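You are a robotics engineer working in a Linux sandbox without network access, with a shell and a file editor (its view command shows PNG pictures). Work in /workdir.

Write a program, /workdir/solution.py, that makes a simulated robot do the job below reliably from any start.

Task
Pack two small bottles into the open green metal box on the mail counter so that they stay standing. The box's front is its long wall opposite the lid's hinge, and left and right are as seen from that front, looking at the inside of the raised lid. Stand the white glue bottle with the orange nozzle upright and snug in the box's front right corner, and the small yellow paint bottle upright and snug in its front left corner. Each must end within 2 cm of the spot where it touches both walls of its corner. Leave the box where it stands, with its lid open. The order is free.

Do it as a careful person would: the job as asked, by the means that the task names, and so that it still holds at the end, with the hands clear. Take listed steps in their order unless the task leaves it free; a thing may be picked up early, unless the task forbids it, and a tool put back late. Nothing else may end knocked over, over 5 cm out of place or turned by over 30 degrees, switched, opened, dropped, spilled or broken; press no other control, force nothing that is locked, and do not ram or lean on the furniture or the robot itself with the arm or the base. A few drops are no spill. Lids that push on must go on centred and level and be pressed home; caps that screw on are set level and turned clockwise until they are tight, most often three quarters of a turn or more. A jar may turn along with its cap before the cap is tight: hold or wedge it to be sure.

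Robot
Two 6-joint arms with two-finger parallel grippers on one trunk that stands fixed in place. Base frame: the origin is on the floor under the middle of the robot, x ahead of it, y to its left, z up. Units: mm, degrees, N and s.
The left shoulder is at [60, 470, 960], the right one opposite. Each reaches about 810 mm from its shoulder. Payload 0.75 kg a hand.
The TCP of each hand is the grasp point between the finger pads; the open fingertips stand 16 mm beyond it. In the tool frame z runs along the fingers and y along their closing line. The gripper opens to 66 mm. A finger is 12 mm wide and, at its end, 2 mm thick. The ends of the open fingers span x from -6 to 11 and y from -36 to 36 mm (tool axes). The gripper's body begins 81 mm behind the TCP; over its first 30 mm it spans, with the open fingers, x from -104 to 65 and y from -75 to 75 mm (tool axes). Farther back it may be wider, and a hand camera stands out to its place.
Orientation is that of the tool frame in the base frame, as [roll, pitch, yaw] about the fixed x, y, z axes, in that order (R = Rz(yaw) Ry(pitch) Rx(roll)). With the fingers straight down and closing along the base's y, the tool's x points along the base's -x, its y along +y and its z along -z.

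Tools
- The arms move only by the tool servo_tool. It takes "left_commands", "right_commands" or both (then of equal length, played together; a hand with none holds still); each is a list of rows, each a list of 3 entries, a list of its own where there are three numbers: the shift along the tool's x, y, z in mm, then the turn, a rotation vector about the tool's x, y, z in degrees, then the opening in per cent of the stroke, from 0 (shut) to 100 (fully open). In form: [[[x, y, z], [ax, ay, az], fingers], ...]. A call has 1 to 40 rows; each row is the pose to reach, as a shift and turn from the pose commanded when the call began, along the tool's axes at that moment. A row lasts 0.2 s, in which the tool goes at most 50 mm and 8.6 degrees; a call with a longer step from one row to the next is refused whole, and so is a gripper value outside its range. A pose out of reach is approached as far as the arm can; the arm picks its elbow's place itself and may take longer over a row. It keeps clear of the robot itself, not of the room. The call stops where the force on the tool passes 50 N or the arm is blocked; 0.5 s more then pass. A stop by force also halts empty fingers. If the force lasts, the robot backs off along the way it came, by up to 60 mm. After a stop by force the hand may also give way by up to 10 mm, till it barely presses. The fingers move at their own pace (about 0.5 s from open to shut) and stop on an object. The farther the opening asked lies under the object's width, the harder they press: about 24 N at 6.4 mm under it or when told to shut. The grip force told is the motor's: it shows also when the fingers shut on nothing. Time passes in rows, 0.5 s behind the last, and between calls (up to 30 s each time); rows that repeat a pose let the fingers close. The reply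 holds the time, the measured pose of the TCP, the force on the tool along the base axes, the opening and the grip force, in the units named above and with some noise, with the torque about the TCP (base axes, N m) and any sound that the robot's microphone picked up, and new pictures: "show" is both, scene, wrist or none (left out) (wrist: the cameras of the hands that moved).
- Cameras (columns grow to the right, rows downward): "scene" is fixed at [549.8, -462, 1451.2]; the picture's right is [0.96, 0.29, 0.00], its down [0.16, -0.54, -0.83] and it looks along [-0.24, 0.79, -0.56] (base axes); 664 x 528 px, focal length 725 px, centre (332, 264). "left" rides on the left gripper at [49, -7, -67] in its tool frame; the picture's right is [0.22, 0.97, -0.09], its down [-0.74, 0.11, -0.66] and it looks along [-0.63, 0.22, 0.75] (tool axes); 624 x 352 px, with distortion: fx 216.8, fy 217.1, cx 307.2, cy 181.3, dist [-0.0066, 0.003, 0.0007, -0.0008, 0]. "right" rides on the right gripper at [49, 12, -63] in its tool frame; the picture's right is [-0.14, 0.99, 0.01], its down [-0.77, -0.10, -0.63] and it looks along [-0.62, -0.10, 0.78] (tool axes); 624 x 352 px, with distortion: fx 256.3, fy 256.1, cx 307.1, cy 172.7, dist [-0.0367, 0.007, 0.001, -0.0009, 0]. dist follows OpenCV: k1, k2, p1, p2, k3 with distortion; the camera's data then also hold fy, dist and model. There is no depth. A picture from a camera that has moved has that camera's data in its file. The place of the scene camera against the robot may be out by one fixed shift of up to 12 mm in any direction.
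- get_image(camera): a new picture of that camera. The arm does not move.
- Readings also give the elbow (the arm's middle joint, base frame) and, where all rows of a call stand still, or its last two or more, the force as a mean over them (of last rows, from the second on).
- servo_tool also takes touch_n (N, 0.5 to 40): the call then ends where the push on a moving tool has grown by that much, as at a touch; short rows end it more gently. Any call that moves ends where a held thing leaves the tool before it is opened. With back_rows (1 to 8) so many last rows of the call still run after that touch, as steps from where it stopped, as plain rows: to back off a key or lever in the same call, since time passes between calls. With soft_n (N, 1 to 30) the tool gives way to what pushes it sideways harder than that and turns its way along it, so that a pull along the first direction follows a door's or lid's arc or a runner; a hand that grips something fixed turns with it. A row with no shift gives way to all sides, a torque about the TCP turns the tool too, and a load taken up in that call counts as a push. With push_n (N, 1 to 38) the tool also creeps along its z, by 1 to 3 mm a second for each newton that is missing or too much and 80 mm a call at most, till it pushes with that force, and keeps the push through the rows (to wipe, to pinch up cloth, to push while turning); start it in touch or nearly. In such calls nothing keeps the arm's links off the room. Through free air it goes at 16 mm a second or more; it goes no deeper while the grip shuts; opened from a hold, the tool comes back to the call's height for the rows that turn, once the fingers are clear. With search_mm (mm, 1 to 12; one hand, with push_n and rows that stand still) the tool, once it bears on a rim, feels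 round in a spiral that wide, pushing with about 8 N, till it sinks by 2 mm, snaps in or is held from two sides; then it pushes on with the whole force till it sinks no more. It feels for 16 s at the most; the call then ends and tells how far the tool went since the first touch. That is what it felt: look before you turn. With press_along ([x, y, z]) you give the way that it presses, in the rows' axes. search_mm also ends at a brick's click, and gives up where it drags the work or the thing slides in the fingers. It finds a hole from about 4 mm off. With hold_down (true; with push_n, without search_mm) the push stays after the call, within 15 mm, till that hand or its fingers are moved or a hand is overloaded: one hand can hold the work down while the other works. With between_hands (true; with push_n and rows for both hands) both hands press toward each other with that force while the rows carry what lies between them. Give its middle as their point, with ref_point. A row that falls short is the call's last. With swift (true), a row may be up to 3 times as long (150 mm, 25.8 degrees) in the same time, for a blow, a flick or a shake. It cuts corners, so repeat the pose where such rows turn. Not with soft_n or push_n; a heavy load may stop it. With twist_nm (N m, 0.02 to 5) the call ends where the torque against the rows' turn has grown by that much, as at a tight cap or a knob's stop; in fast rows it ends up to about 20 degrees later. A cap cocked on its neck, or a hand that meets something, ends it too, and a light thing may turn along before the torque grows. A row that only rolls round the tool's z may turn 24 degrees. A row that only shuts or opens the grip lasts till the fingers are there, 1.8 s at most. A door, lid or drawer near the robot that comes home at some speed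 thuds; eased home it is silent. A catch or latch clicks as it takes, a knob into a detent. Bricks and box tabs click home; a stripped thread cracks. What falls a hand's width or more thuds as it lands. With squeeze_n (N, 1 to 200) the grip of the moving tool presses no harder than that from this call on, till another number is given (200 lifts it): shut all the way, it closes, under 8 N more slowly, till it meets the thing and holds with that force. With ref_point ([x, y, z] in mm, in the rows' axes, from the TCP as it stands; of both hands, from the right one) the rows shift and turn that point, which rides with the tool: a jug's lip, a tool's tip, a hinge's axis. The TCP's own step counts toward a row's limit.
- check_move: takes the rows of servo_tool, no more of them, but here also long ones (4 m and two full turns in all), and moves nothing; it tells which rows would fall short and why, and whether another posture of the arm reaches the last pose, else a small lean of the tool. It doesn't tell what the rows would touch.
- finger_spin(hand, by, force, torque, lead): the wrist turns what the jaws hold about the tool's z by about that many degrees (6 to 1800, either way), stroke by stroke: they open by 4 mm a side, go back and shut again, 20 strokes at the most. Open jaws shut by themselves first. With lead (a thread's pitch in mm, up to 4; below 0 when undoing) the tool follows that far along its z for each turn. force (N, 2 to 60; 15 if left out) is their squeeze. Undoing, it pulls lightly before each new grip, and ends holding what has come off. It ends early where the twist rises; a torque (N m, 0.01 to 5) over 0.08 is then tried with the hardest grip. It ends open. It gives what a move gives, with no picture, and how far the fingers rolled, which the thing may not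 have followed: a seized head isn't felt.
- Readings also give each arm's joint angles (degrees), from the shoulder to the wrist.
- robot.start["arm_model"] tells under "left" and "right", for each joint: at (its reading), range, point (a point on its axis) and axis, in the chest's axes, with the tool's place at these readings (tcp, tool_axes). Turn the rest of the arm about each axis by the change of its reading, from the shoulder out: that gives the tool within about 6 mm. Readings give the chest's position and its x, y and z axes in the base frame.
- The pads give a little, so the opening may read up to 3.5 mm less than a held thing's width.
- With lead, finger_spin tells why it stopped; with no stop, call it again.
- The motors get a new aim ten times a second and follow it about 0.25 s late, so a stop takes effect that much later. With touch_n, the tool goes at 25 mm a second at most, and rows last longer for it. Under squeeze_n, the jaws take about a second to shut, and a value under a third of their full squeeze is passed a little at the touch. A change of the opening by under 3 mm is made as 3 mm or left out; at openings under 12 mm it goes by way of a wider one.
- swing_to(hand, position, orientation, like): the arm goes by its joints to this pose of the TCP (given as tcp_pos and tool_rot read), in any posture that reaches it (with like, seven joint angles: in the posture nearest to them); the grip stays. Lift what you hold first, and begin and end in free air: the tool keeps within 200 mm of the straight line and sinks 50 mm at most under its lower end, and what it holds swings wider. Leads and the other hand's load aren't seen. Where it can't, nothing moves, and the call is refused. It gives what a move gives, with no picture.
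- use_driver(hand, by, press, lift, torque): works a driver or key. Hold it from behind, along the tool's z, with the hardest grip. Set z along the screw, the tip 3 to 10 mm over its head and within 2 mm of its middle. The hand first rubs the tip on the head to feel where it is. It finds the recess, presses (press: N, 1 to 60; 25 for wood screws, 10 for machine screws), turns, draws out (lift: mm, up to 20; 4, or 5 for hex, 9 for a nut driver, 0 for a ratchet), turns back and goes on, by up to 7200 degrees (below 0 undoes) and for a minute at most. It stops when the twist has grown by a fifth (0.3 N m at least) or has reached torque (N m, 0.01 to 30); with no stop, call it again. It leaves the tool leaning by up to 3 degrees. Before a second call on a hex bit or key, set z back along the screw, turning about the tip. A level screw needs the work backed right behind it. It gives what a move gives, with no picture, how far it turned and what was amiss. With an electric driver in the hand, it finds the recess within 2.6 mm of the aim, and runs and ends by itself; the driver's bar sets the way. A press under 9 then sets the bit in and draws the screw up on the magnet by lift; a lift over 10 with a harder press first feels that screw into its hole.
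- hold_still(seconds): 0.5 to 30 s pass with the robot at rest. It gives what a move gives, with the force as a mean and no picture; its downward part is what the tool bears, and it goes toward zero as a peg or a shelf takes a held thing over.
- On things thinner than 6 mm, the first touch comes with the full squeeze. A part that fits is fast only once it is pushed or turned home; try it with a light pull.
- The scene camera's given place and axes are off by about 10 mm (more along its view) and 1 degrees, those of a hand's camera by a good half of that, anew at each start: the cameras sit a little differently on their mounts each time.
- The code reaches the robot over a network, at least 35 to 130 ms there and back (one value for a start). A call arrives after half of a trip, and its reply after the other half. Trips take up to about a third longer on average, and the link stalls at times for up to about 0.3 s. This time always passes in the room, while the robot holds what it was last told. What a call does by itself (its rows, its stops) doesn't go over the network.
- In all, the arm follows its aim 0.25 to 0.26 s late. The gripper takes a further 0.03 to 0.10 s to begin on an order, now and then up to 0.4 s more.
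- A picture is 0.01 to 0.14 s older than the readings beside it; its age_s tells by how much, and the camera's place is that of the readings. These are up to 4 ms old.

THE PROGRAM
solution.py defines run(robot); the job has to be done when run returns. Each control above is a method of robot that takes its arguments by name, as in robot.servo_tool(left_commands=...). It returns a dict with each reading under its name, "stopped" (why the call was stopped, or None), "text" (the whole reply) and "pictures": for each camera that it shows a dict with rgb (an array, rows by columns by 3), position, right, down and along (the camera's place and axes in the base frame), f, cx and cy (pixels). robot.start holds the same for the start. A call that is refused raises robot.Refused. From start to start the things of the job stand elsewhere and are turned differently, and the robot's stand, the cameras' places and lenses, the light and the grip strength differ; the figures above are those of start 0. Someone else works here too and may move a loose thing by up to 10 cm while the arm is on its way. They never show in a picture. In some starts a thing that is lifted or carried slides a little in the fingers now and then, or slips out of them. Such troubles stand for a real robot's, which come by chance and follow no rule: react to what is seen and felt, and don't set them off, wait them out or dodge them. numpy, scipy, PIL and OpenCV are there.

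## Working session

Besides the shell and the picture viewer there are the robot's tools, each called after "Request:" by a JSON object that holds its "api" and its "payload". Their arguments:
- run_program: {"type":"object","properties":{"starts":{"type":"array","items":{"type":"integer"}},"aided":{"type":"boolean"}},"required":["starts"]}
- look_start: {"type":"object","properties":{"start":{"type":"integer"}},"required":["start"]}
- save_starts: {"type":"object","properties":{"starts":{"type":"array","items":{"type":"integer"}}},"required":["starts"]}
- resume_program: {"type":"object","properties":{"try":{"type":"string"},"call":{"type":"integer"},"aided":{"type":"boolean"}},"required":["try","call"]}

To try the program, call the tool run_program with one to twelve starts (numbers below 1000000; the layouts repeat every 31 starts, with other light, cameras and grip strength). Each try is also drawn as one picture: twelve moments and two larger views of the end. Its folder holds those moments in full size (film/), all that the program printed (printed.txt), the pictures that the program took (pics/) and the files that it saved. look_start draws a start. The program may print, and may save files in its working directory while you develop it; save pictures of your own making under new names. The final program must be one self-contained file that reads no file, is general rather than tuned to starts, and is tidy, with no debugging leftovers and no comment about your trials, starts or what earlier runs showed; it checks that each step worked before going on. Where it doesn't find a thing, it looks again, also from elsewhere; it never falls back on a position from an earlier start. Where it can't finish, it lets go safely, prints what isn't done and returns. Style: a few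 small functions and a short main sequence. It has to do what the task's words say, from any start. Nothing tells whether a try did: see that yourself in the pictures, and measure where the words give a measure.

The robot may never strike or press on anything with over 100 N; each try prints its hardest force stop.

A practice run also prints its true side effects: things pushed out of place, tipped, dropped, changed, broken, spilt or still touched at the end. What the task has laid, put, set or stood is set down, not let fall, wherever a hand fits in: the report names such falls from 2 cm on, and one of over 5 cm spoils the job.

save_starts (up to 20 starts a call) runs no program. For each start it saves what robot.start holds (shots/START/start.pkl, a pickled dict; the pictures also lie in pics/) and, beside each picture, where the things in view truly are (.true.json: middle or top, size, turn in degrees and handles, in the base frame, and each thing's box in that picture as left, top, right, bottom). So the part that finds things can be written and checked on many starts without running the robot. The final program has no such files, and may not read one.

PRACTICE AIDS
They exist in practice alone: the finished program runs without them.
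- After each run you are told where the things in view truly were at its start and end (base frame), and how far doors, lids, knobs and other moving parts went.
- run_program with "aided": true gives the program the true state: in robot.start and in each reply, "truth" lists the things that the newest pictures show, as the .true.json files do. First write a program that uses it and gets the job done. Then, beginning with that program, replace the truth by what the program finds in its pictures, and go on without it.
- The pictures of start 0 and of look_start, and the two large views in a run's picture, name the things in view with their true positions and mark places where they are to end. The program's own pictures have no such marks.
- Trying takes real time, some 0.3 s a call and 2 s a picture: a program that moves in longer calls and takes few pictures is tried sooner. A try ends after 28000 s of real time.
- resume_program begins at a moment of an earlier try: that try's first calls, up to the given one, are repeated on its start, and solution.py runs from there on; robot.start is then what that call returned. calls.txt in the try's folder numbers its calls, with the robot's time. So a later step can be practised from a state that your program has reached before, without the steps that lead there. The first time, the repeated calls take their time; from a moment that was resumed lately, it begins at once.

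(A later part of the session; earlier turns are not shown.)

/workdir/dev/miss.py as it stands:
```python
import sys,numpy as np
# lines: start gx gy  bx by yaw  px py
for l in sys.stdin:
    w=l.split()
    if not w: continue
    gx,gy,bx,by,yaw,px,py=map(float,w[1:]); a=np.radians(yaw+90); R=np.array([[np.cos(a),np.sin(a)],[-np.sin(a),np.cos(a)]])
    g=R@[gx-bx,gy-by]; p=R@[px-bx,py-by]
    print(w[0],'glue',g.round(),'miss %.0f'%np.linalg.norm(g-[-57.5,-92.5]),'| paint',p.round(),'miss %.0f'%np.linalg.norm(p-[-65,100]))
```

Request:
{"api": "run_program", "payload": {"starts": [248,249,250,251,252,253,254,255,256,257,258,259]}}

```text
start 248: the program ran to its end; ended at 136 s after 92 calls; force stops 0; side effects: none; picture: runs/041_start248/film.png
truly, at the start (base frame, mm): glue bottle middle [570.0, 73.0, 926.0], turned 0.0 degrees; cash box inside top [515.0, 300.0, 859.0], turned -83.0 degrees; acrylic paint bottle middle [503.0, -16.0, 905.0], turned -46.0 degrees; cash box lid middle [628.0, 314.0, 1009.0], turned to 105.0 degrees (shut 0.0, open 105.0); cash box middle [515.0, 300.0, 891.0], turned -83.0 degrees; label maker A key middle [584.0, -243.0, 883.0], slid to -0.0 (shut 0.0, open 3.0); label maker Q key middle [604.0, -235.0, 883.0], slid to -0.0 (shut 0.0, open 3.0); label maker W key middle [606.0, -252.0, 883.0], slid to -0.0 (shut 0.0, open 3.0); sticker pack middle [656.0, -16.0, 857.0], turned -63.0 degrees; label maker B key middle [574.0, -321.0, 883.0], slid to -0.0 (shut 0.0, open 3.0)
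truly, at the end (base frame, mm): glue bottle middle [478.0, 204.0, 929.0], turned 8.0 degrees; cash box inside top [515.0, 300.0, 859.0], turned -83.0 degrees; acrylic paint bottle middle [444.0, 391.0, 908.0], turned -9.0 degrees; outgoing parcel middle [470.0, 748.0, 901.0], turned -79.0 degrees; tape roll middle [534.0, 548.0, 868.0], turned -39.0 degrees; cash box middle [515.0, 300.0, 891.0], turned -83.0 degrees; label maker print key middle [580.0, -397.0, 883.0], slid to -0.0 (shut 0.0, open 3.0); label maker clear key middle [578.0, -378.0, 883.0], slid to -0.0 (shut 0.0, open 3.0); cash box lid middle [628.0, 314.0, 1009.0], turned to 105.0 degrees (shut 0.0, open 105.0); label maker M key middle [578.0, -356.0, 883.0], slid to -0.0 (shut 0.0, open 3.0)
truly, parts that move: cash box lid turns from 0 (shut) to 105 (open) degrees: 105 at the start, 105 to 105 on the way, 105 at the end; label maker A key slides from 0 (shut) to 3 (open) mm: -0 at the start, -0 to -0 on the way, -0 at the end; label maker Q key slides from 0 (shut) to 3 (open) mm: -0 at the start, -0 to -0 on the way, -0 at the end; label maker W key slides from 0 (shut) to 3 (open) mm: -0 at the start, -0 to -0 on the way, -0 at the end; label maker B key slides from 0 (shut) to 3 (open) mm: -0 at the start, -0 to -0 on the way, -0 at the end; label maker switch slides from 0 (shut) to 16 (open) mm: 0 at the start, 0 to 0 on the way, 0 at the end; label maker Z key slides from 0 (shut) to 3 (open) mm: -0 at the start, -0 to -0 on the way, -0 at the end; label maker S key slides from 0 (shut) to 3 (open) mm: -0 at the start, -0 to -0 on the way, -0 at the end

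start 249: the program ran to its end; ended at 201 s after 136 calls; force stops 0; side effects: none; picture: runs/041_start249/film.png
truly, at the start (base frame, mm): glue bottle middle [573.0, 30.0, 935.0], turned 18.0 degrees; cash box inside top [547.0, 221.0, 867.0], turned -91.0 degrees; acrylic paint bottle middle [528.0, -107.0, 914.0], turned 20.0 degrees; cash box middle [547.0, 221.0, 900.0], turned -91.0 degrees; cash box lid middle [661.0, 219.0, 1018.0], turned to 105.0 degrees (shut 0.0, open 105.0); tape roll middle [553.0, 432.0, 877.0], turned -108.0 degrees; label maker switch middle [524.0, -346.0, 897.0], slid to 0.0 (shut 0.0, open 16.0); label maker Z key middle [542.0, -342.0, 892.0], slid to -0.0 (shut 0.0, open 3.0); label maker A key middle [563.0, -337.0, 892.0], slid to -0.0 (shut 0.0, open 3.0); label maker X key middle [542.0, -360.0, 892.0], slid to -0.0 (shut 0.0, open 3.0); sticker pack middle [646.0, -115.0, 866.0], turned -97.0 degrees; label maker S key middle [562.0, -354.0, 892.0], slid to -0.0 (shut 0.0, open 3.0); label maker Q key middle [583.0, -331.0, 892.0], slid to -0.0 (shut 0.0, open 3.0); label maker C key middle [542.0, -377.0, 892.0], slid to -0.0 (shut 0.0, open 3.0); label maker W key middle [582.0, -349.0, 892.0], slid to -0.0 (shut 0.0, open 3.0); label maker D key middle [562.0, -372.0, 892.0], slid to -0.0 (shut 0.0, open 3.0)
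truly, at the end (base frame, mm): glue bottle middle [495.0, 130.0, 938.0], turned 19.0 degrees; cash box inside top [547.0, 221.0, 867.0], turned -91.0 degrees; acrylic paint bottle middle [490.0, 317.0, 917.0], turned 56.0 degrees; label maker print key middle [537.0, -488.0, 892.0], slid to -0.0 (shut 0.0, open 3.0); label maker clear key middle [537.0, -469.0, 892.0], slid to -0.0 (shut 0.0, open 3.0); label maker M key middle [541.0, -447.0, 892.0], slid to -0.0 (shut 0.0, open 3.0); label maker N key middle [541.0, -430.0, 892.0], slid to -0.0 (shut 0.0, open 3.0); label maker L key middle [560.0, -477.0, 892.0], slid to -0.0 (shut 0.0, open 3.0); outgoing parcel middle [564.0, 670.0, 910.0], turned -87.0 degrees; label maker B key middle [541.0, -412.0, 892.0], slid to -0.0 (shut 0.0, open 3.0); label maker K key middle [560.0, -459.0, 892.0], slid to -0.0 (shut 0.0, open 3.0); tape roll middle [553.0, 432.0, 877.0], turned -108.0 degrees; label maker J key middle [561.0, -442.0, 892.0], slid to -0.0 (shut 0.0, open 3.0); label maker V key middle [542.0, -395.0, 892.0], slid to -0.0 (shut 0.0, open 3.0); label maker P key middle [580.0, -489.0, 892.0], slid to -0.0 (shut 0.0, open 3.0); label maker H key middle [561.0, -424.0, 892.0], slid to -0.0 (shut 0.0, open 3.0)
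truly, parts that move: cash box lid turns from 0 (shut) to 105 (open) degrees: 105 at the start, 105 to 105 on the way, 105 at the end; label maker switch slides from 0 (shut) to 16 (open) mm: 0 at the start, 0 to 0 on the way, 0 at the end; label maker Z key slides from 0 (shut) to 3 (open) mm: -0 at the start, -0 to -0 on the way, -0 at the end; label maker A key slides from 0 (shut) to 3 (open) mm: -0 at the start, -0 to -0 on the way, -0 at the end; label maker X key slides from 0 (shut) to 3 (open) mm: -0 at the start, -0 to -0 on the way, -0 at the end; label maker S key slides from 0 (shut) to 3 (open) mm: -0 at the start, -0 to -0 on the way, -0 at the end; label maker Q key slides from 0 (shut) to 3 (open) mm: -0 at the start, -0 to -0 on the way, -0 at the end; label maker C key slides from 0 (shut) to 3 (open) mm: -0 at the start, -0 to -0 on the way, -0 at the end

start 250: the program ran to its end; ended at 197 s after 137 calls; force stops 0; side effects: none; picture: runs/041_start250/film.png
truly, at the start (base frame, mm): glue bottle middle [575.0, -7.0, 920.0], turned -14.0 degrees; cash box inside top [540.0, 233.0, 853.0], turned -90.0 degrees; acrylic paint bottle middle [541.0, -87.0, 899.0], turned -126.0 degrees; cash box middle [540.0, 233.0, 885.0], turned -90.0 degrees; cash box lid middle [654.0, 234.0, 1004.0], turned to 105.0 degrees (shut 0.0, open 105.0); label maker switch middle [513.0, -333.0, 882.0], slid to 0.0 (shut 0.0, open 16.0); label maker Z key middle [531.0, -327.0, 878.0], slid to -0.0 (shut 0.0, open 3.0); label maker A key middle [550.0, -319.0, 878.0], slid to -0.0 (shut 0.0, open 3.0); label maker X key middle [533.0, -344.0, 878.0], slid to -0.0 (shut 0.0, open 3.0); label maker Q key middle [569.0, -310.0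, 878.0], slid to -0.0 (shut 0.0, open 3.0); label maker S key middle [552.0, -336.0, 878.0], slid to -0.0 (shut 0.0, open 3.0); label maker C key middle [535.0, -362.0, 878.0], slid to -0.0 (shut 0.0, open 3.0); sticker pack middle [653.0, -117.0, 852.0], turned -90.0 degrees; label maker W key middle [571.0, -328.0, 878.0], slid to -0.0 (shut 0.0, open 3.0); label maker D key middle [554.0, -353.0, 878.0], slid to -0.0 (shut 0.0, open 3.0); note card pack middle [633.0, -229.0, 852.0], turned -90.0 degrees
truly, at the end (base frame, mm): glue bottle middle [493.0, 143.0, 923.0], turned -7.0 degrees; cash box inside top [540.0, 233.0, 853.0], turned -90.0 degrees; acrylic paint bottle middle [481.0, 327.0, 902.0], turned -99.0 degrees; label maker print key middle [545.0, -472.0, 878.0], slid to -0.0 (shut 0.0, open 3.0); label maker clear key middle [543.0, -453.0, 878.0], slid to -0.0 (shut 0.0, open 3.0); label maker M key middle [543.0, -431.0, 878.0], slid to -0.0 (shut 0.0, open 3.0); label maker N key middle [541.0, -414.0, 878.0], slid to -0.0 (shut 0.0, open 3.0); label maker B key middle [539.0, -396.0, 878.0], slid to -0.0 (shut 0.0, open 3.0); label maker L key middle [567.0, -457.0, 878.0], slid to -0.0 (shut 0.0, open 3.0); label maker K key middle [565.0, -440.0, 878.0], slid to -0.0 (shut 0.0, open 3.0); label maker V key middle [537.0, -379.0, 878.0], slid to -0.0 (shut 0.0, open 3.0); label maker J key middle [562.0, -423.0, 878.0], slid to -0.0 (shut 0.0, open 3.0); label maker switch middle [513.0, -333.0, 882.0], slid to 0.0 (shut 0.0, open 16.0); tape roll middle [560.0, 468.0, 862.0], turned -127.0 degrees; label maker C key middle [535.0, -362.0, 878.0], slid to -0.0 (shut 0.0, open 3.0); label maker H key middle [560.0, -405.0, 878.0], slid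 to -0.0 (shut 0.0, open 3.0)
truly, parts that move: cash box lid turns from 0 (shut) to 105 (open) degrees: 105 at the start, 105 to 105 on the way, 105 at the end; label maker switch slides from 0 (shut) to 16 (open) mm: 0 at the start, 0 to 0 on the way, 0 at the end; label maker Z key slides from 0 (shut) to 3 (open) mm: -0 at the start, -0 to -0 on the way, -0 at the end; label maker A key slides from 0 (shut) to 3 (open) mm: -0 at the start, -0 to -0 on the way, -0 at the end; label maker X key slides from 0 (shut) to 3 (open) mm: -0 at the start, -0 to -0 on the way, -0 at the end; label maker Q key slides from 0 (shut) to 3 (open) mm: -0 at the start, -0 to -0 on the way, -0 at the end; label maker S key slides from 0 (shut) to 3 (open) mm: -0 at the start, -0 to -0 on the way, -0 at the end; label maker C key slides from 0 (shut) to 3 (open) mm: -0 at the start, -0 to -0 on the way, -0 at the end

start 251: the program ran to its end; ended at 223 s after 149 calls; force stops 0; side effects: none; picture: runs/041_start251/film.png
truly, at the start (base frame, mm): glue bottle middle [579.0, -96.0, 931.0], turned -90.0 degrees; cash box inside top [602.0, 134.0, 864.0], turned -97.0 degrees; acrylic paint bottle middle [533.0, -177.0, 910.0], turned 171.0 degrees; label maker print key middle [502.0, -542.0, 888.0], slid to -0.0 (shut 0.0, open 3.0); invoice middle [557.0, -737.0, 861.0], its own corners [[434.0, -862.0, 862.0], [648.0, -888.0, 861.0], [681.0, -611.0, 861.0], [466.0, -585.0, 861.0]], 100% lying open; label maker clear key middle [508.0, -524.0, 888.0], slid to -0.0 (shut 0.0, open 3.0); label maker L key middle [528.0, -537.0, 888.0], slid to -0.0 (shut 0.0, open 3.0); label maker K key middle [533.0, -521.0, 888.0], slid to -0.0 (shut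 0.0, open 3.0); label maker O key middle [549.0, -538.0, 888.0], slid to -0.0 (shut 0.0, open 3.0); label maker M key middle [518.0, -504.0, 888.0], slid to -0.0 (shut 0.0, open 3.0); label maker I key middle [554.0, -521.0, 888.0], slid to -0.0 (shut 0.0, open 3.0); label maker J key middle [539.0, -504.0, 888.0], slid to -0.0 (shut 0.0, open 3.0); label maker N key middle [523.0, -487.0, 888.0], slid to -0.0 (shut 0.0, open 3.0); cash box middle [602.0, 134.0, 896.0], turned -97.0 degrees; label maker U key middle [560.0, -505.0, 888.0], slid to -0.0 (shut 0.0, open 3.0); label maker H key middle [544.0, -487.0, 888.0], slid to -0.0 (shut 0.0, open 3.0)
truly, at the end (base frame, mm): glue bottle middle [537.0, 55.0, 934.0], turned -88.0 degrees; acrylic paint bottle middle [562.0, 239.0, 913.0], turned -155.0 degrees; label maker print key middle [502.0, -542.0, 888.0], slid to -0.0 (shut 0.0, open 3.0); label maker clear key middle [508.0, -524.0, 888.0], slid to -0.0 (shut 0.0, open 3.0); label maker M key middle [518.0, -504.0, 888.0], slid to -0.0 (shut 0.0, open 3.0); label maker N key middle [523.0, -487.0, 888.0], slid to -0.0 (shut 0.0, open 3.0); label maker L key middle [528.0, -537.0, 888.0], slid to -0.0 (shut 0.0, open 3.0); label maker K key middle [533.0, -521.0, 888.0], slid to -0.0 (shut 0.0, open 3.0); label maker B key middle [529.0, -470.0, 888.0], slid to -0.0 (shut 0.0, open 3.0); label maker J key middle [539.0, -504.0, 888.0], slid to -0.0 (shut 0.0, open 3.0); label maker P key middle [543.0, -555.0, 888.0], slid to -0.0 (shut 0.0, open 3.0); label maker V key middle [534.0, -454.0, 888.0], slid to -0.0 (shut 0.0, open 3.0); label maker H key middle [544.0, -487.0, 888.0], slid to -0.0 (shut 0.0, open 3.0); label maker O key middle [549.0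, -538.0, 888.0], slid to -0.0 (shut 0.0, open 3.0); label maker I key middle [554.0, -521.0, 888.0], slid to -0.0 (shut 0.0, open 3.0); label maker G key middle [550.0, -471.0, 888.0], slid to -0.0 (shut 0.0, open 3.0)
truly, parts that move: label maker print key slides from 0 (shut) to 3 (open) mm: -0 at the start, -0 to -0 on the way, -0 at the end; label maker clear key slides from 0 (shut) to 3 (open) mm: -0 at the start, -0 to -0 on the way, -0 at the end; label maker L key slides from 0 (shut) to 3 (open) mm: -0 at the start, -0 to -0 on the way, -0 at the end; label maker K key slides from 0 (shut) to 3 (open) mm: -0 at the start, -0 to -0 on the way, -0 at the end; label maker O key slides from 0 (shut) to 3 (open) mm: -0 at the start, -0 to -0 on the way, -0 at the end; label maker M key slides from 0 (shut) to 3 (open) mm: -0 at the start, -0 to -0 on the way, -0 at the end; label maker I key slides from 0 (shut) to 3 (open) mm: -0 at the start, -0 to -0 on the way, -0 at the end; label maker J key slides from 0 (shut) to 3 (open) mm: -0 at the start, -0 to -0 on the way, -0 at the end

start 252: the program ran to its end; ended at 312 s after 203 calls; force stops 0; side effects: none; picture: runs/041_start252/film.png
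truly, at the start (base frame, mm): glue bottle middle [611.0, -147.0, 937.0], turned -46.0 degrees; cash box inside top [586.0, 86.0, 869.0], turned -90.0 degrees; acrylic paint bottle middle [586.0, -249.0, 916.0], turned -164.0 degrees; cash box middle [586.0, 86.0, 902.0], turned -90.0 degrees; cash box lid middle [699.0, 86.0, 1020.0], turned to 105.0 degrees (shut 0.0, open 105.0)
truly, at the end (base frame, mm): glue bottle middle [533.0, 0.0, 940.0], turned 61.0 degrees; cash box inside top [586.0, 86.0, 869.0], turned -90.0 degrees; acrylic paint bottle middle [529.0, 180.0, 919.0], turned -143.0 degrees; label maker switch middle [578.0, -483.0, 899.0], slid to 0.0 (shut 0.0, open 16.0); label maker Z key middle [595.0, -475.0, 894.0], slid to -0.0 (shut 0.0, open 3.0); label maker X key middle [598.0, -493.0, 894.0], slid to -0.0 (shut 0.0, open 3.0); label maker C key middle [602.0, -510.0, 894.0], slid to -0.0 (shut 0.0, open 3.0); label maker V key middle [605.0, -527.0, 894.0], slid to -0.0 (shut 0.0, open 3.0); label maker B key middle [609.0, -544.0, 894.0], slid to -0.0 (shut 0.0, open 3.0); label maker N key middle [612.0, -561.0, 894.0], slid to -0.0 (shut 0.0, open 3.0); label maker M key middle [616.0, -578.0, 894.0], slid to -0.0 (shut 0.0, open 3.0); label maker A key middle [613.0, -466.0, 894.0], slid to -0.0 (shut 0.0, open 3.0); label maker S key middle [617.0, -483.0, 894.0], slid to -0.0 (shut 0.0, open 3.0); label maker D key middle [620.0, -500.0, 894.0], slid to -0.0 (shut 0.0, open 3.0); label maker clear key middle [617.0, -601.0, 894.0], slid to -0.0 (shut 0.0, open 3.0); label maker F key middle [624.0, -517.0, 894.0], slid to -0.0 (shut 0.0, open 3.0)
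truly, parts that move: cash box lid turns from 0 (shut) to 105 (open) degrees: 105 at the start, 105 to 105 on the way, 105 at the end; label maker switch slides from 0 (shut) to 16 (open) mm: 0 at the start, 0 to 0 on the way, 0 at the end; label maker Z key slides from 0 (shut) to 3 (open) mm: -0 at the start, -0 to -0 on the way, -0 at the end; label maker X key slides from 0 (shut) to 3 (open) mm: -0 at the start, -0 to -0 on the way, -0 at the end; label maker C key slides from 0 (shut) to 3 (open) mm: -0 at the start, -0 to -0 on the way, -0 at the end; label maker V key slides from 0 (shut) to 3 (open) mm: -0 at the start, -0 to -0 on the way, -0 at the end; label maker B key slides from 0 (shut) to 3 (open) mm: -0 at the start, -0 to -0 on the way, -0 at the end; label maker N key slides from 0 (shut) to 3 (open) mm: -0 at the start, -0 to -0 on the way, -0 at the end
Setback with the paint bottle: the paint bottle has left the fingers
Setback with the paint bottle: the paint bottle has left the fingers
Setback with the glue bottle: the glue bottle has left the fingers
Setback with the glue bottle: stopped in row 8 (right hand): the held thing left the tool; the commanded pose is now the measured one

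start 253: the program ran to its end; ended at 203 s after 137 calls; force stops 0; side effects: none; picture: runs/041_start253/film.png
truly, at the start (base frame, mm): glue bottle middle [590.0, 24.0, 921.0], turned -97.0 degrees; cash box inside top [539.0, 235.0, 854.0], turned -87.0 degrees; acrylic paint bottle middle [549.0, -88.0, 900.0], turned 134.0 degrees; cash box middle [539.0, 235.0, 886.0], turned -87.0 degrees; cash box lid middle [653.0, 240.0, 1005.0], turned to 105.0 degrees (shut 0.0, open 105.0); tape roll middle [523.0, 447.0, 863.0], turned -82.0 degrees; label maker switch middle [569.0, -322.0, 884.0], slid to 0.0 (shut 0.0, open 16.0); label maker Z key middle [587.0, -319.0, 879.0], slid to -0.0 (shut 0.0, open 3.0); sticker pack middle [665.0, -95.0, 853.0], turned -78.0 degrees
truly, at the end (base frame, mm): glue bottle middle [498.0, 142.0, 924.0], turned -94.0 degrees; cash box inside top [539.0, 235.0, 854.0], turned -87.0 degrees; acrylic paint bottle middle [474.0, 327.0, 903.0], turned 164.0 degrees; outgoing parcel middle [527.0, 685.0, 896.0], turned -83.0 degrees; tape roll middle [523.0, 447.0, 863.0], turned -82.0 degrees; label maker print key middle [579.0, -465.0, 879.0], slid to -0.0 (shut 0.0, open 3.0); label maker clear key middle [580.0, -446.0, 879.0], slid to -0.0 (shut 0.0, open 3.0); label maker M key middle [583.0, -424.0, 879.0], slid to -0.0 (shut 0.0, open 3.0); label maker N key middle [584.0, -406.0, 879.0], slid to -0.0 (shut 0.0, open 3.0); label maker L key middle [602.0, -454.0, 879.0], slid to -0.0 (shut 0.0, open 3.0); label maker B key middle [584.0, -389.0, 879.0], slid to -0.0 (shut 0.0, open 3.0); label maker K key middle [603.0, -436.0, 879.0], slid to -0.0 (shut 0.0, open 3.0); label maker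 J key middle [603.0, -419.0, 879.0], slid to -0.0 (shut 0.0, open 3.0); label maker V key middle [585.0, -371.0, 879.0], slid to -0.0 (shut 0.0, open 3.0)
truly, parts that move: cash box lid turns from 0 (shut) to 105 (open) degrees: 105 at the start, 105 to 105 on the way, 105 at the end; label maker switch slides from 0 (shut) to 16 (open) mm: 0 at the start, 0 to 0 on the way, 0 at the end; label maker Z key slides from 0 (shut) to 3 (open) mm: -0 at the start, -0 to -0 on the way, -0 at the end; sealer arm turns from 0 (shut) to 16 (open) degrees: -0 at the start, -0 to -0 on the way, -0 at the end; laminator switch slides from 0 (shut) to 16 (open) mm: 0 at the start, 0 to 0 on the way, 0 at the end; label maker print key slides from 0 (shut) to 3 (open) mm: -0 at the start, -0 to -0 on the way, -0 at the end; label maker clear key slides from 0 (shut) to 3 (open) mm: -0 at the start, -0 to -0 on the way, -0 at the end; label maker A key slides from 0 (shut) to 3 (open) mm: -0 at the start, -0 to -0 on the way, -0 at the end

start 254: the program ran to its end; ended at 141 s after 89 calls; force stops 0; side effects: none; picture: runs/041_start254/film.png
truly, at the start (base frame, mm): glue bottle middle [582.0, 50.0, 937.0], turned -82.0 degrees; cash box inside top [565.0, 243.0, 870.0], turned -86.0 degrees; acrylic paint bottle middle [542.0, -64.0, 916.0], turned 34.0 degrees; cash box middle [565.0, 243.0, 902.0], turned -86.0 degrees; cash box lid middle [679.0, 251.0, 1021.0], turned to 105.0 degrees (shut 0.0, open 105.0); tape roll middle [551.0, 465.0, 879.0], turned 115.0 degrees; label maker Q key middle [618.0, -287.0, 895.0], slid to -0.0 (shut 0.0, open 3.0); sticker pack middle [689.0, -97.0, 869.0], turned -85.0 degrees
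truly, at the end (base frame, mm): glue bottle middle [523.0, 150.0, 940.0], turned -70.0 degrees; cash box inside top [565.0, 243.0, 870.0], turned -86.0 degrees; acrylic paint bottle middle [500.0, 331.0, 919.0], turned -41.0 degrees; outgoing parcel middle [543.0, 693.0, 912.0], turned -82.0 degrees; tape roll middle [551.0, 465.0, 879.0], turned 115.0 degrees; label maker print key middle [581.0, -446.0, 895.0], slid to -0.0 (shut 0.0, open 3.0); label maker clear key middle [580.0, -427.0, 895.0], slid to -0.0 (shut 0.0, open 3.0); label maker M key middle [583.0, -405.0, 895.0], slid to -0.0 (shut 0.0, open 3.0); label maker N key middle [582.0, -388.0, 895.0], slid to -0.0 (shut 0.0, open 3.0); label maker L key middle [604.0, -434.0, 895.0], slid to -0.0 (shut 0.0, open 3.0); label maker B key middle [581.0, -370.0, 895.0], slid to -0.0 (shut 0.0, open 3.0); label maker K key middle [603.0, -416.0, 895.0], slid to -0.0 (shut 0.0, open 3.0); label maker J key middle [602.0, -399.0, 895.0], slid to -0.0 (shut 0.0, open 3.0); label maker V key middle [581.0, -353.0, 895.0], slid to -0.0 (shut 0.0, open 3.0); label maker P key middle [624.0, -444.0, 895.0], slid to -0.0 (shut 0.0, open 3.0); label maker H key middle [602.0, -381.0, 895.0], slid to -0.0 (shut 0.0, open 3.0)
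truly, parts that move: cash box lid turns from 0 (shut) to 105 (open) degrees: 105 at the start, 105 to 105 on the way, 105 at the end; label maker Q key slides from 0 (shut) to 3 (open) mm: -0 at the start, -0 to -0 on the way, -0 at the end; label maker clear key slides from 0 (shut) to 3 (open) mm: -0 at the start, -0 to -0 on the way, -0 at the end; label maker M key slides from 0 (shut) to 3 (open) mm: -0 at the start, -0 to -0 on the way, -0 at the end; label maker L key slides from 0 (shut) to 3 (open) mm: -0 at the start, -0 to -0 on the way, -0 at the end; label maker K key slides from 0 (shut) to 3 (open) mm: -0 at the start, -0 to -0 on the way, -0 at the end; label maker P key slides from 0 (shut) to 3 (open) mm: -0 at the start, -0 to -0 on the way, -0 at the end; label maker switch slides from 0 (shut) to 16 (open) mm: 0 at the start, 0 to 0 on the way, 0 at the end

start 255: the program ran to its end; ended at 225 s after 152 calls; force stops 0; side effects: none; picture: runs/041_start255/film.png
truly, at the start (base frame, mm): glue bottle middle [641.0, -72.0, 933.0], turned -84.0 degrees; cash box inside top [608.0, 151.0, 866.0], turned -91.0 degrees; acrylic paint bottle middle [600.0, -152.0, 912.0], turned -109.0 degrees; cash box middle [608.0, 151.0, 898.0], turned -91.0 degrees; cash box lid middle [721.0, 148.0, 1017.0], turned to 105.0 degrees (shut 0.0, open 105.0); tape roll middle [594.0, 429.0, 875.0], turned -88.0 degrees
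truly, at the end (base frame, mm): glue bottle middle [553.0, 66.0, 936.0], turned -76.0 degrees; cash box inside top [608.0, 151.0, 866.0], turned -91.0 degrees; acrylic paint bottle middle [549.0, 246.0, 915.0], turned -71.0 degrees; label maker print key middle [595.0, -534.0, 890.0], slid to -0.0 (shut 0.0, open 3.0); outgoing parcel middle [628.0, 601.0, 933.0], turned -87.0 degrees; label maker clear key middle [597.0, -515.0, 890.0], slid to -0.0 (shut 0.0, open 3.0); label maker M key middle [602.0, -494.0, 890.0], slid to -0.0 (shut 0.0, open 3.0); label maker N key middle [604.0, -476.0, 890.0], slid to -0.0 (shut 0.0, open 3.0); tape roll middle [594.0, 429.0, 875.0], turned -88.0 degrees; label maker B key middle [606.0, -459.0, 890.0], slid to -0.0 (shut 0.0, open 3.0); label maker L key middle [619.0, -525.0, 890.0], slid to -0.0 (shut 0.0, open 3.0); label maker V key middle [607.0, -442.0, 890.0], slid to -0.0 (shut 0.0, open 3.0); label maker K key middle [621.0, -507.0, 890.0], slid to -0.0 (shut 0.0, open 3.0); label maker switch middle [594.0, -391.0, 895.0], slid to 0.0 (shut 0.0, open 16.0); label maker J key middle [623.0, -490.0, 890.0], slid to -0.0 (shut 0.0, open 3.0); label maker C key middle [609.0, -424.0, 890.0], slid to -0.0 (shut 0.0, open 3.0)
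truly, parts that move: cash box lid turns from 0 (shut) to 105 (open) degrees: 105 at the start, 105 to 105 on the way, 105 at the end; label maker print key slides from 0 (shut) to 3 (open) mm: -0 at the start, -0 to -0 on the way, -0 at the end; label maker clear key slides from 0 (shut) to 3 (open) mm: -0 at the start, -0 to -0 on the way, -0 at the end; label maker M key slides from 0 (shut) to 3 (open) mm: -0 at the start, -0 to -0 on the way, -0 at the end; label maker N key slides from 0 (shut) to 3 (open) mm: -0 at the start, -0 to -0 on the way, -0 at the end; label maker B key slides from 0 (shut) to 3 (open) mm: -0 at the start, -0 to -0 on the way, -0 at the end; label maker L key slides from 0 (shut) to 3 (open) mm: -0 at the start, -0 to -0 on the way, -0 at the end; label maker V key slides from 0 (shut) to 3 (open) mm: -0 at the start, -0 to -0 on the way, -0 at the end

start 256: the program ran to its end; ended at 199 s after 140 calls; force stops 0; side effects: none; picture: runs/041_start256/film.png
truly, at the start (base frame, mm): glue bottle middle [600.0, 37.0, 929.0], turned -167.0 degrees; cash box inside top [552.0, 235.0, 862.0], turned -83.0 degrees; acrylic paint bottle middle [570.0, -59.0, 908.0], turned 91.0 degrees; cash box middle [552.0, 235.0, 894.0], turned -83.0 degrees; cash box lid middle [665.0, 249.0, 1013.0], turned to 105.0 degrees (shut 0.0, open 105.0); tape roll middle [531.0, 498.0, 871.0], turned -96.0 degrees
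truly, at the end (base frame, mm): glue bottle middle [512.0, 138.0, 932.0], turned -162.0 degrees; cash box inside top [552.0, 235.0, 862.0], turned -83.0 degrees; acrylic paint bottle middle [485.0, 322.0, 911.0], turned 120.0 degrees; label maker print key middle [618.0, -436.0, 886.0], slid to -0.0 (shut 0.0, open 3.0)
truly, parts that move: cash box lid turns from 0 (shut) to 105 (open) degrees: 105 at the start, 105 to 105 on the way, 105 at the end; label maker print key slides from 0 (shut) to 3 (open) mm: -0 at the start, -0 to -0 on the way, -0 at the end; label maker switch slides from 0 (shut) to 16 (open) mm: 0 at the start, 0 to 0 on the way, 0 at the end; label maker Z key slides from 0 (shut) to 3 (open) mm: -0 at the start, -0 to -0 on the way, -0 at the end; label maker A key slides from 0 (shut) to 3 (open) mm: -0 at the start, -0 to -0 on the way, -0 at the end; label maker X key slides from 0 (shut) to 3 (open) mm: -0 at the start, -0 to -0 on the way, -0 at the end; label maker S key slides from 0 (shut) to 3 (open) mm: -0 at the start, -0 to -0 on the way, -0 at the end; label maker Q key slides from 0 (shut) to 3 (open) mm: -0 at the start, -0 to -0 on the way, -0 at the end

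start 257: the program ran to its end; ended at 204 s after 141 calls; force stops 0; side effects: none; picture: runs/041_start257/film.png
truly, at the start (base frame, mm): glue bottle middle [636.0, -148.0, 920.0], turned 165.0 degrees; cash box inside top [573.0, 47.0, 853.0], turned -85.0 degrees; acrylic paint bottle middle [595.0, -247.0, 899.0], turned -134.0 degrees; cash box middle [573.0, 47.0, 885.0], turned -85.0 degrees; tape roll middle [594.0, 264.0, 862.0], turned -33.0 degrees; cash box lid middle [686.0, 58.0, 1004.0], turned to 105.0 degrees (shut 0.0, open 105.0); outgoing parcel middle [539.0, 496.0, 940.0], turned -162.0 degrees
truly, at the end (base frame, mm): glue bottle middle [532.0, -45.0, 923.0], turned 174.0 degrees; cash box inside top [573.0, 47.0, 853.0], turned -85.0 degrees; acrylic paint bottle middle [507.0, 134.0, 902.0], turned -105.0 degrees; label maker switch middle [614.0, -519.0, 882.0], slid to 0.0 (shut 0.0, open 16.0); label maker Z key middle [631.0, -513.0, 877.0], slid to -0.0 (shut 0.0, open 3.0); label maker X key middle [633.0, -530.0, 877.0], slid to -0.0 (shut 0.0, open 3.0)
truly, parts that move: cash box lid turns from 0 (shut) to 105 (open) degrees: 105 at the start, 105 to 105 on the way, 105 at the end; label maker switch slides from 0 (shut) to 16 (open) mm: 0 at the start, 0 to 0 on the way, 0 at the end; label maker Z key slides from 0 (shut) to 3 (open) mm: -0 at the start, -0 to -0 on the way, -0 at the end; label maker X key slides from 0 (shut) to 3 (open) mm: -0 at the start, -0 to -0 on the way, -0 at the end; postage print key slides from 0 (shut) to 3 (open) mm: -0 at the start, -0 to -0 on the way, -0 at the end; label maker A key slides from 0 (shut) to 3 (open) mm: -0 at the start, -0 to -0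 on the way, -0 at the end; label maker Q key slides from 0 (shut) to 3 (open) mm: -0 at the start, -0 to -0 on the way, -0 at the end; label maker S key slides from 0 (shut) to 3 (open) mm: -0 at the start, -0 to -0 on the way, -0 at the end

start 258: the program ran to its end; ended at 266 s after 186 calls; force stops 0; side effects: none; picture: runs/041_start258/film.png
truly, at the start (base frame, mm): glue bottle middle [624.0, -9.0, 925.0], turned -150.0 degrees; cash box inside top [561.0, 231.0, 858.0], turned -86.0 degrees; acrylic paint bottle middle [578.0, -83.0, 904.0], turned -168.0 degrees; cash box middle [561.0, 231.0, 890.0], turned -86.0 degrees; cash box lid middle [674.0, 239.0, 1009.0], turned to 105.0 degrees (shut 0.0, open 105.0); tape roll middle [589.0, 455.0, 867.0], turned -28.0 degrees
truly, at the end (base frame, mm): glue bottle middle [522.0, 136.0, 928.0], turned -134.0 degrees; cash box inside top [561.0, 231.0, 858.0], turned -86.0 degrees; acrylic paint bottle middle [495.0, 320.0, 907.0], turned -127.0 degrees; outgoing parcel middle [537.0, 680.0, 900.0], turned -82.0 degrees; tape roll middle [589.0, 455.0, 867.0], turned -28.0 degrees
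truly, parts that move: cash box lid turns from 0 (shut) to 105 (open) degrees: 105 at the start, 105 to 105 on the way, 105 at the end; label maker switch slides from 0 (shut) to 16 (open) mm: 0 at the start, 0 to 0 on the way, 0 at the end; laminator switch slides from 0 (shut) to 16 (open) mm: 0 at the start, 0 to 0 on the way, 0 at the end; sealer arm turns from 0 (shut) to 16 (open) degrees: -0 at the start, -0 to -0 on the way, -0 at the end; label maker A key slides from 0 (shut) to 3 (open) mm: -0 at the start, -0 to -0 on the way, -0 at the end; label maker Z key slides from 0 (shut) to 3 (open) mm: -0 at the start, -0 to -0 on the way, -0 at the end; label maker S key slides from 0 (shut) to 3 (open) mm: -0 at the start, -0 to -0 on the way, -0 at the end; label maker X key slides from 0 (shut) to 3 (open) mm: -0 at the start, -0 to -0 on the way, -0 at the end

start 259: the program ran to its end; ended at 200 s after 140 calls; force stops 0; side effects: none; picture: runs/041_start259/film.png
truly, at the start (base frame, mm): glue bottle middle [628.0, 5.0, 936.0], turned 134.0 degrees; cash box inside top [585.0, 230.0, 869.0], turned -88.0 degrees; acrylic paint bottle middle [602.0, -71.0, 915.0], turned 9.0 degrees; cash box middle [585.0, 230.0, 901.0], turned -88.0 degrees; label maker switch middle [570.0, -332.0, 898.0], slid to 0.0 (shut 0.0, open 16.0); label maker Z key middle [587.0, -325.0, 893.0], slid to -0.0 (shut 0.0, open 3.0); cash box lid middle [698.0, 234.0, 1020.0], turned to 105.0 degrees (shut 0.0, open 105.0); label maker A key middle [606.0, -316.0, 893.0], slid to -0.0 (shut 0.0, open 3.0); label maker X key middle [590.0, -342.0, 893.0], slid to -0.0 (shut 0.0, open 3.0); label maker Q key middle [625.0, -306.0, 893.0],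 slid to -0.0 (shut 0.0, open 3.0); label maker S key middle [609.0, -333.0, 893.0], slid to -0.0 (shut 0.0, open 3.0)
truly, at the end (base frame, mm): 
truly, parts that move: label maker switch slides from 0 (shut) to 16 (open) mm: 0 at the start, 0 to 0 on the way, 0 at the end; label maker Z key slides from 0 (shut) to 3 (open) mm: -0 at the start, -0 to -0 on the way, -0 at the end; cash box lid turns from 0 (shut) to 105 (open) degrees: 105 at the start, 105 to 105 on the way, 105 at the end; label maker A key slides from 0 (shut) to 3 (open) mm: -0 at the start, -0 to -0 on the way, -0 at the end; label maker X key slides from 0 (shut) to 3 (open) mm: -0 at the start, -0 to -0 on the way, -0 at the end; label maker Q key slides from 0 (shut) to 3 (open) mm: -0 at the start, -0 to -0 on the way, -0 at the end; label maker S key slides from 0 (shut) to 3 (open) mm: -0 at the start, -0 to -0 on the way, -0 at the end; laminator switch slides from 0 (shut) to 16 (open) mm: 0 at the start, 0 to 0 on the way, 0 at the end
```

```bash
cd /workdir; python3 dev/miss.py <<'E'
248 478 204 515 300 -83 444 391
249 495 130 547 221 -91 490 317
250 493 143 540 233 -90 481 327
251 537 55 602 134 -97 562 239
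252 533 0 586 86 -90 529 180
253 498 142 539 235 -87 474 327
254 523 150 565 243 -86 500 331
255 553 66 608 151 -91 549 246
256 512 138 552 235 -83 485 322
257 532 -45 573 47 -85 507 134
258 522 136 561 231 -86 495 320
E
cat dev/endmiss.py; OMP_NUM_THREADS=1 python3 dev/endmiss.py 041_start251 041_start259; cat runs/041_start25[19]/printed.txt; ls runs/041_start259/film
```

```text
248 glue [-48. -91.] miss 9 | paint [-59.  99.] miss 6
249 glue [-50. -92.] miss 7 | paint [-59.  95.] miss 8
250 glue [-47. -90.] miss 11 | paint [-59.  94.] miss 8
251 glue [-55. -86.] miss 7 | paint [-52.  99.] miss 13
252 glue [-53. -86.] miss 8 | paint [-57.  94.] miss 10
253 glue [-46. -91.] miss 12 | paint [-60.  95.] miss 7
254 glue [-48. -90.] miss 9 | paint [-59.  92.] miss 10
255 glue [-54. -86.] miss 8 | paint [-61.  94.] miss 7
256 glue [-52. -91.] miss 6 | paint [-56.  95.] miss 11
257 glue [-49. -88.] miss 10 | paint [-58.  92.] miss 10
258 glue [-46. -92.] miss 12 | paint [-60.  93.] miss 9
exec(open('/workdir/dev/lib.py').read())
def pic(f):
    d=json.load(open(f[:-4]+'.json')); d['rgb']=cv2.imread(f)[:,:,::-1]; return View(d)
for r in sys.argv[1:]:
    fs=sorted(glob.glob(f'/workdir/runs/{r}/pics/*_scene.png')); first,last=pic(fs[1]),pic(fs[-1])
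    box=find_box(first,box_guesses(first,860),[20,20,20,1,1,6]); end=find_box(last,[box],[20,20,0,0,0,6],enough=30)
    o=[r,'box shift',place(inv(box)@end)[:2].round()]
    for b in the_bottles():
        p=find_bottle([last],box,b,poses_on_counter([last],box,b),[10,10,1.5,2,2,10],0.3)
        o+=[b.name,None if p is None else round(norm((place(settled(b,p))-place(box@corner_spot(b,0)))[:2]))]
    print(*o)
041_start251 box shift [-0.  0.] paint bottle 16 glue bottle 9
041_start259 box shift [1. 0.] paint bottle 6 glue bottle 14
00_0s.png
01_14s.png
02_33s.png
03_50s.png
04_66s.png
05_85s.png
06_109s.png
07_121s.png
08_143s.png
09_161s.png
10_184s.png
11_200s.png
```

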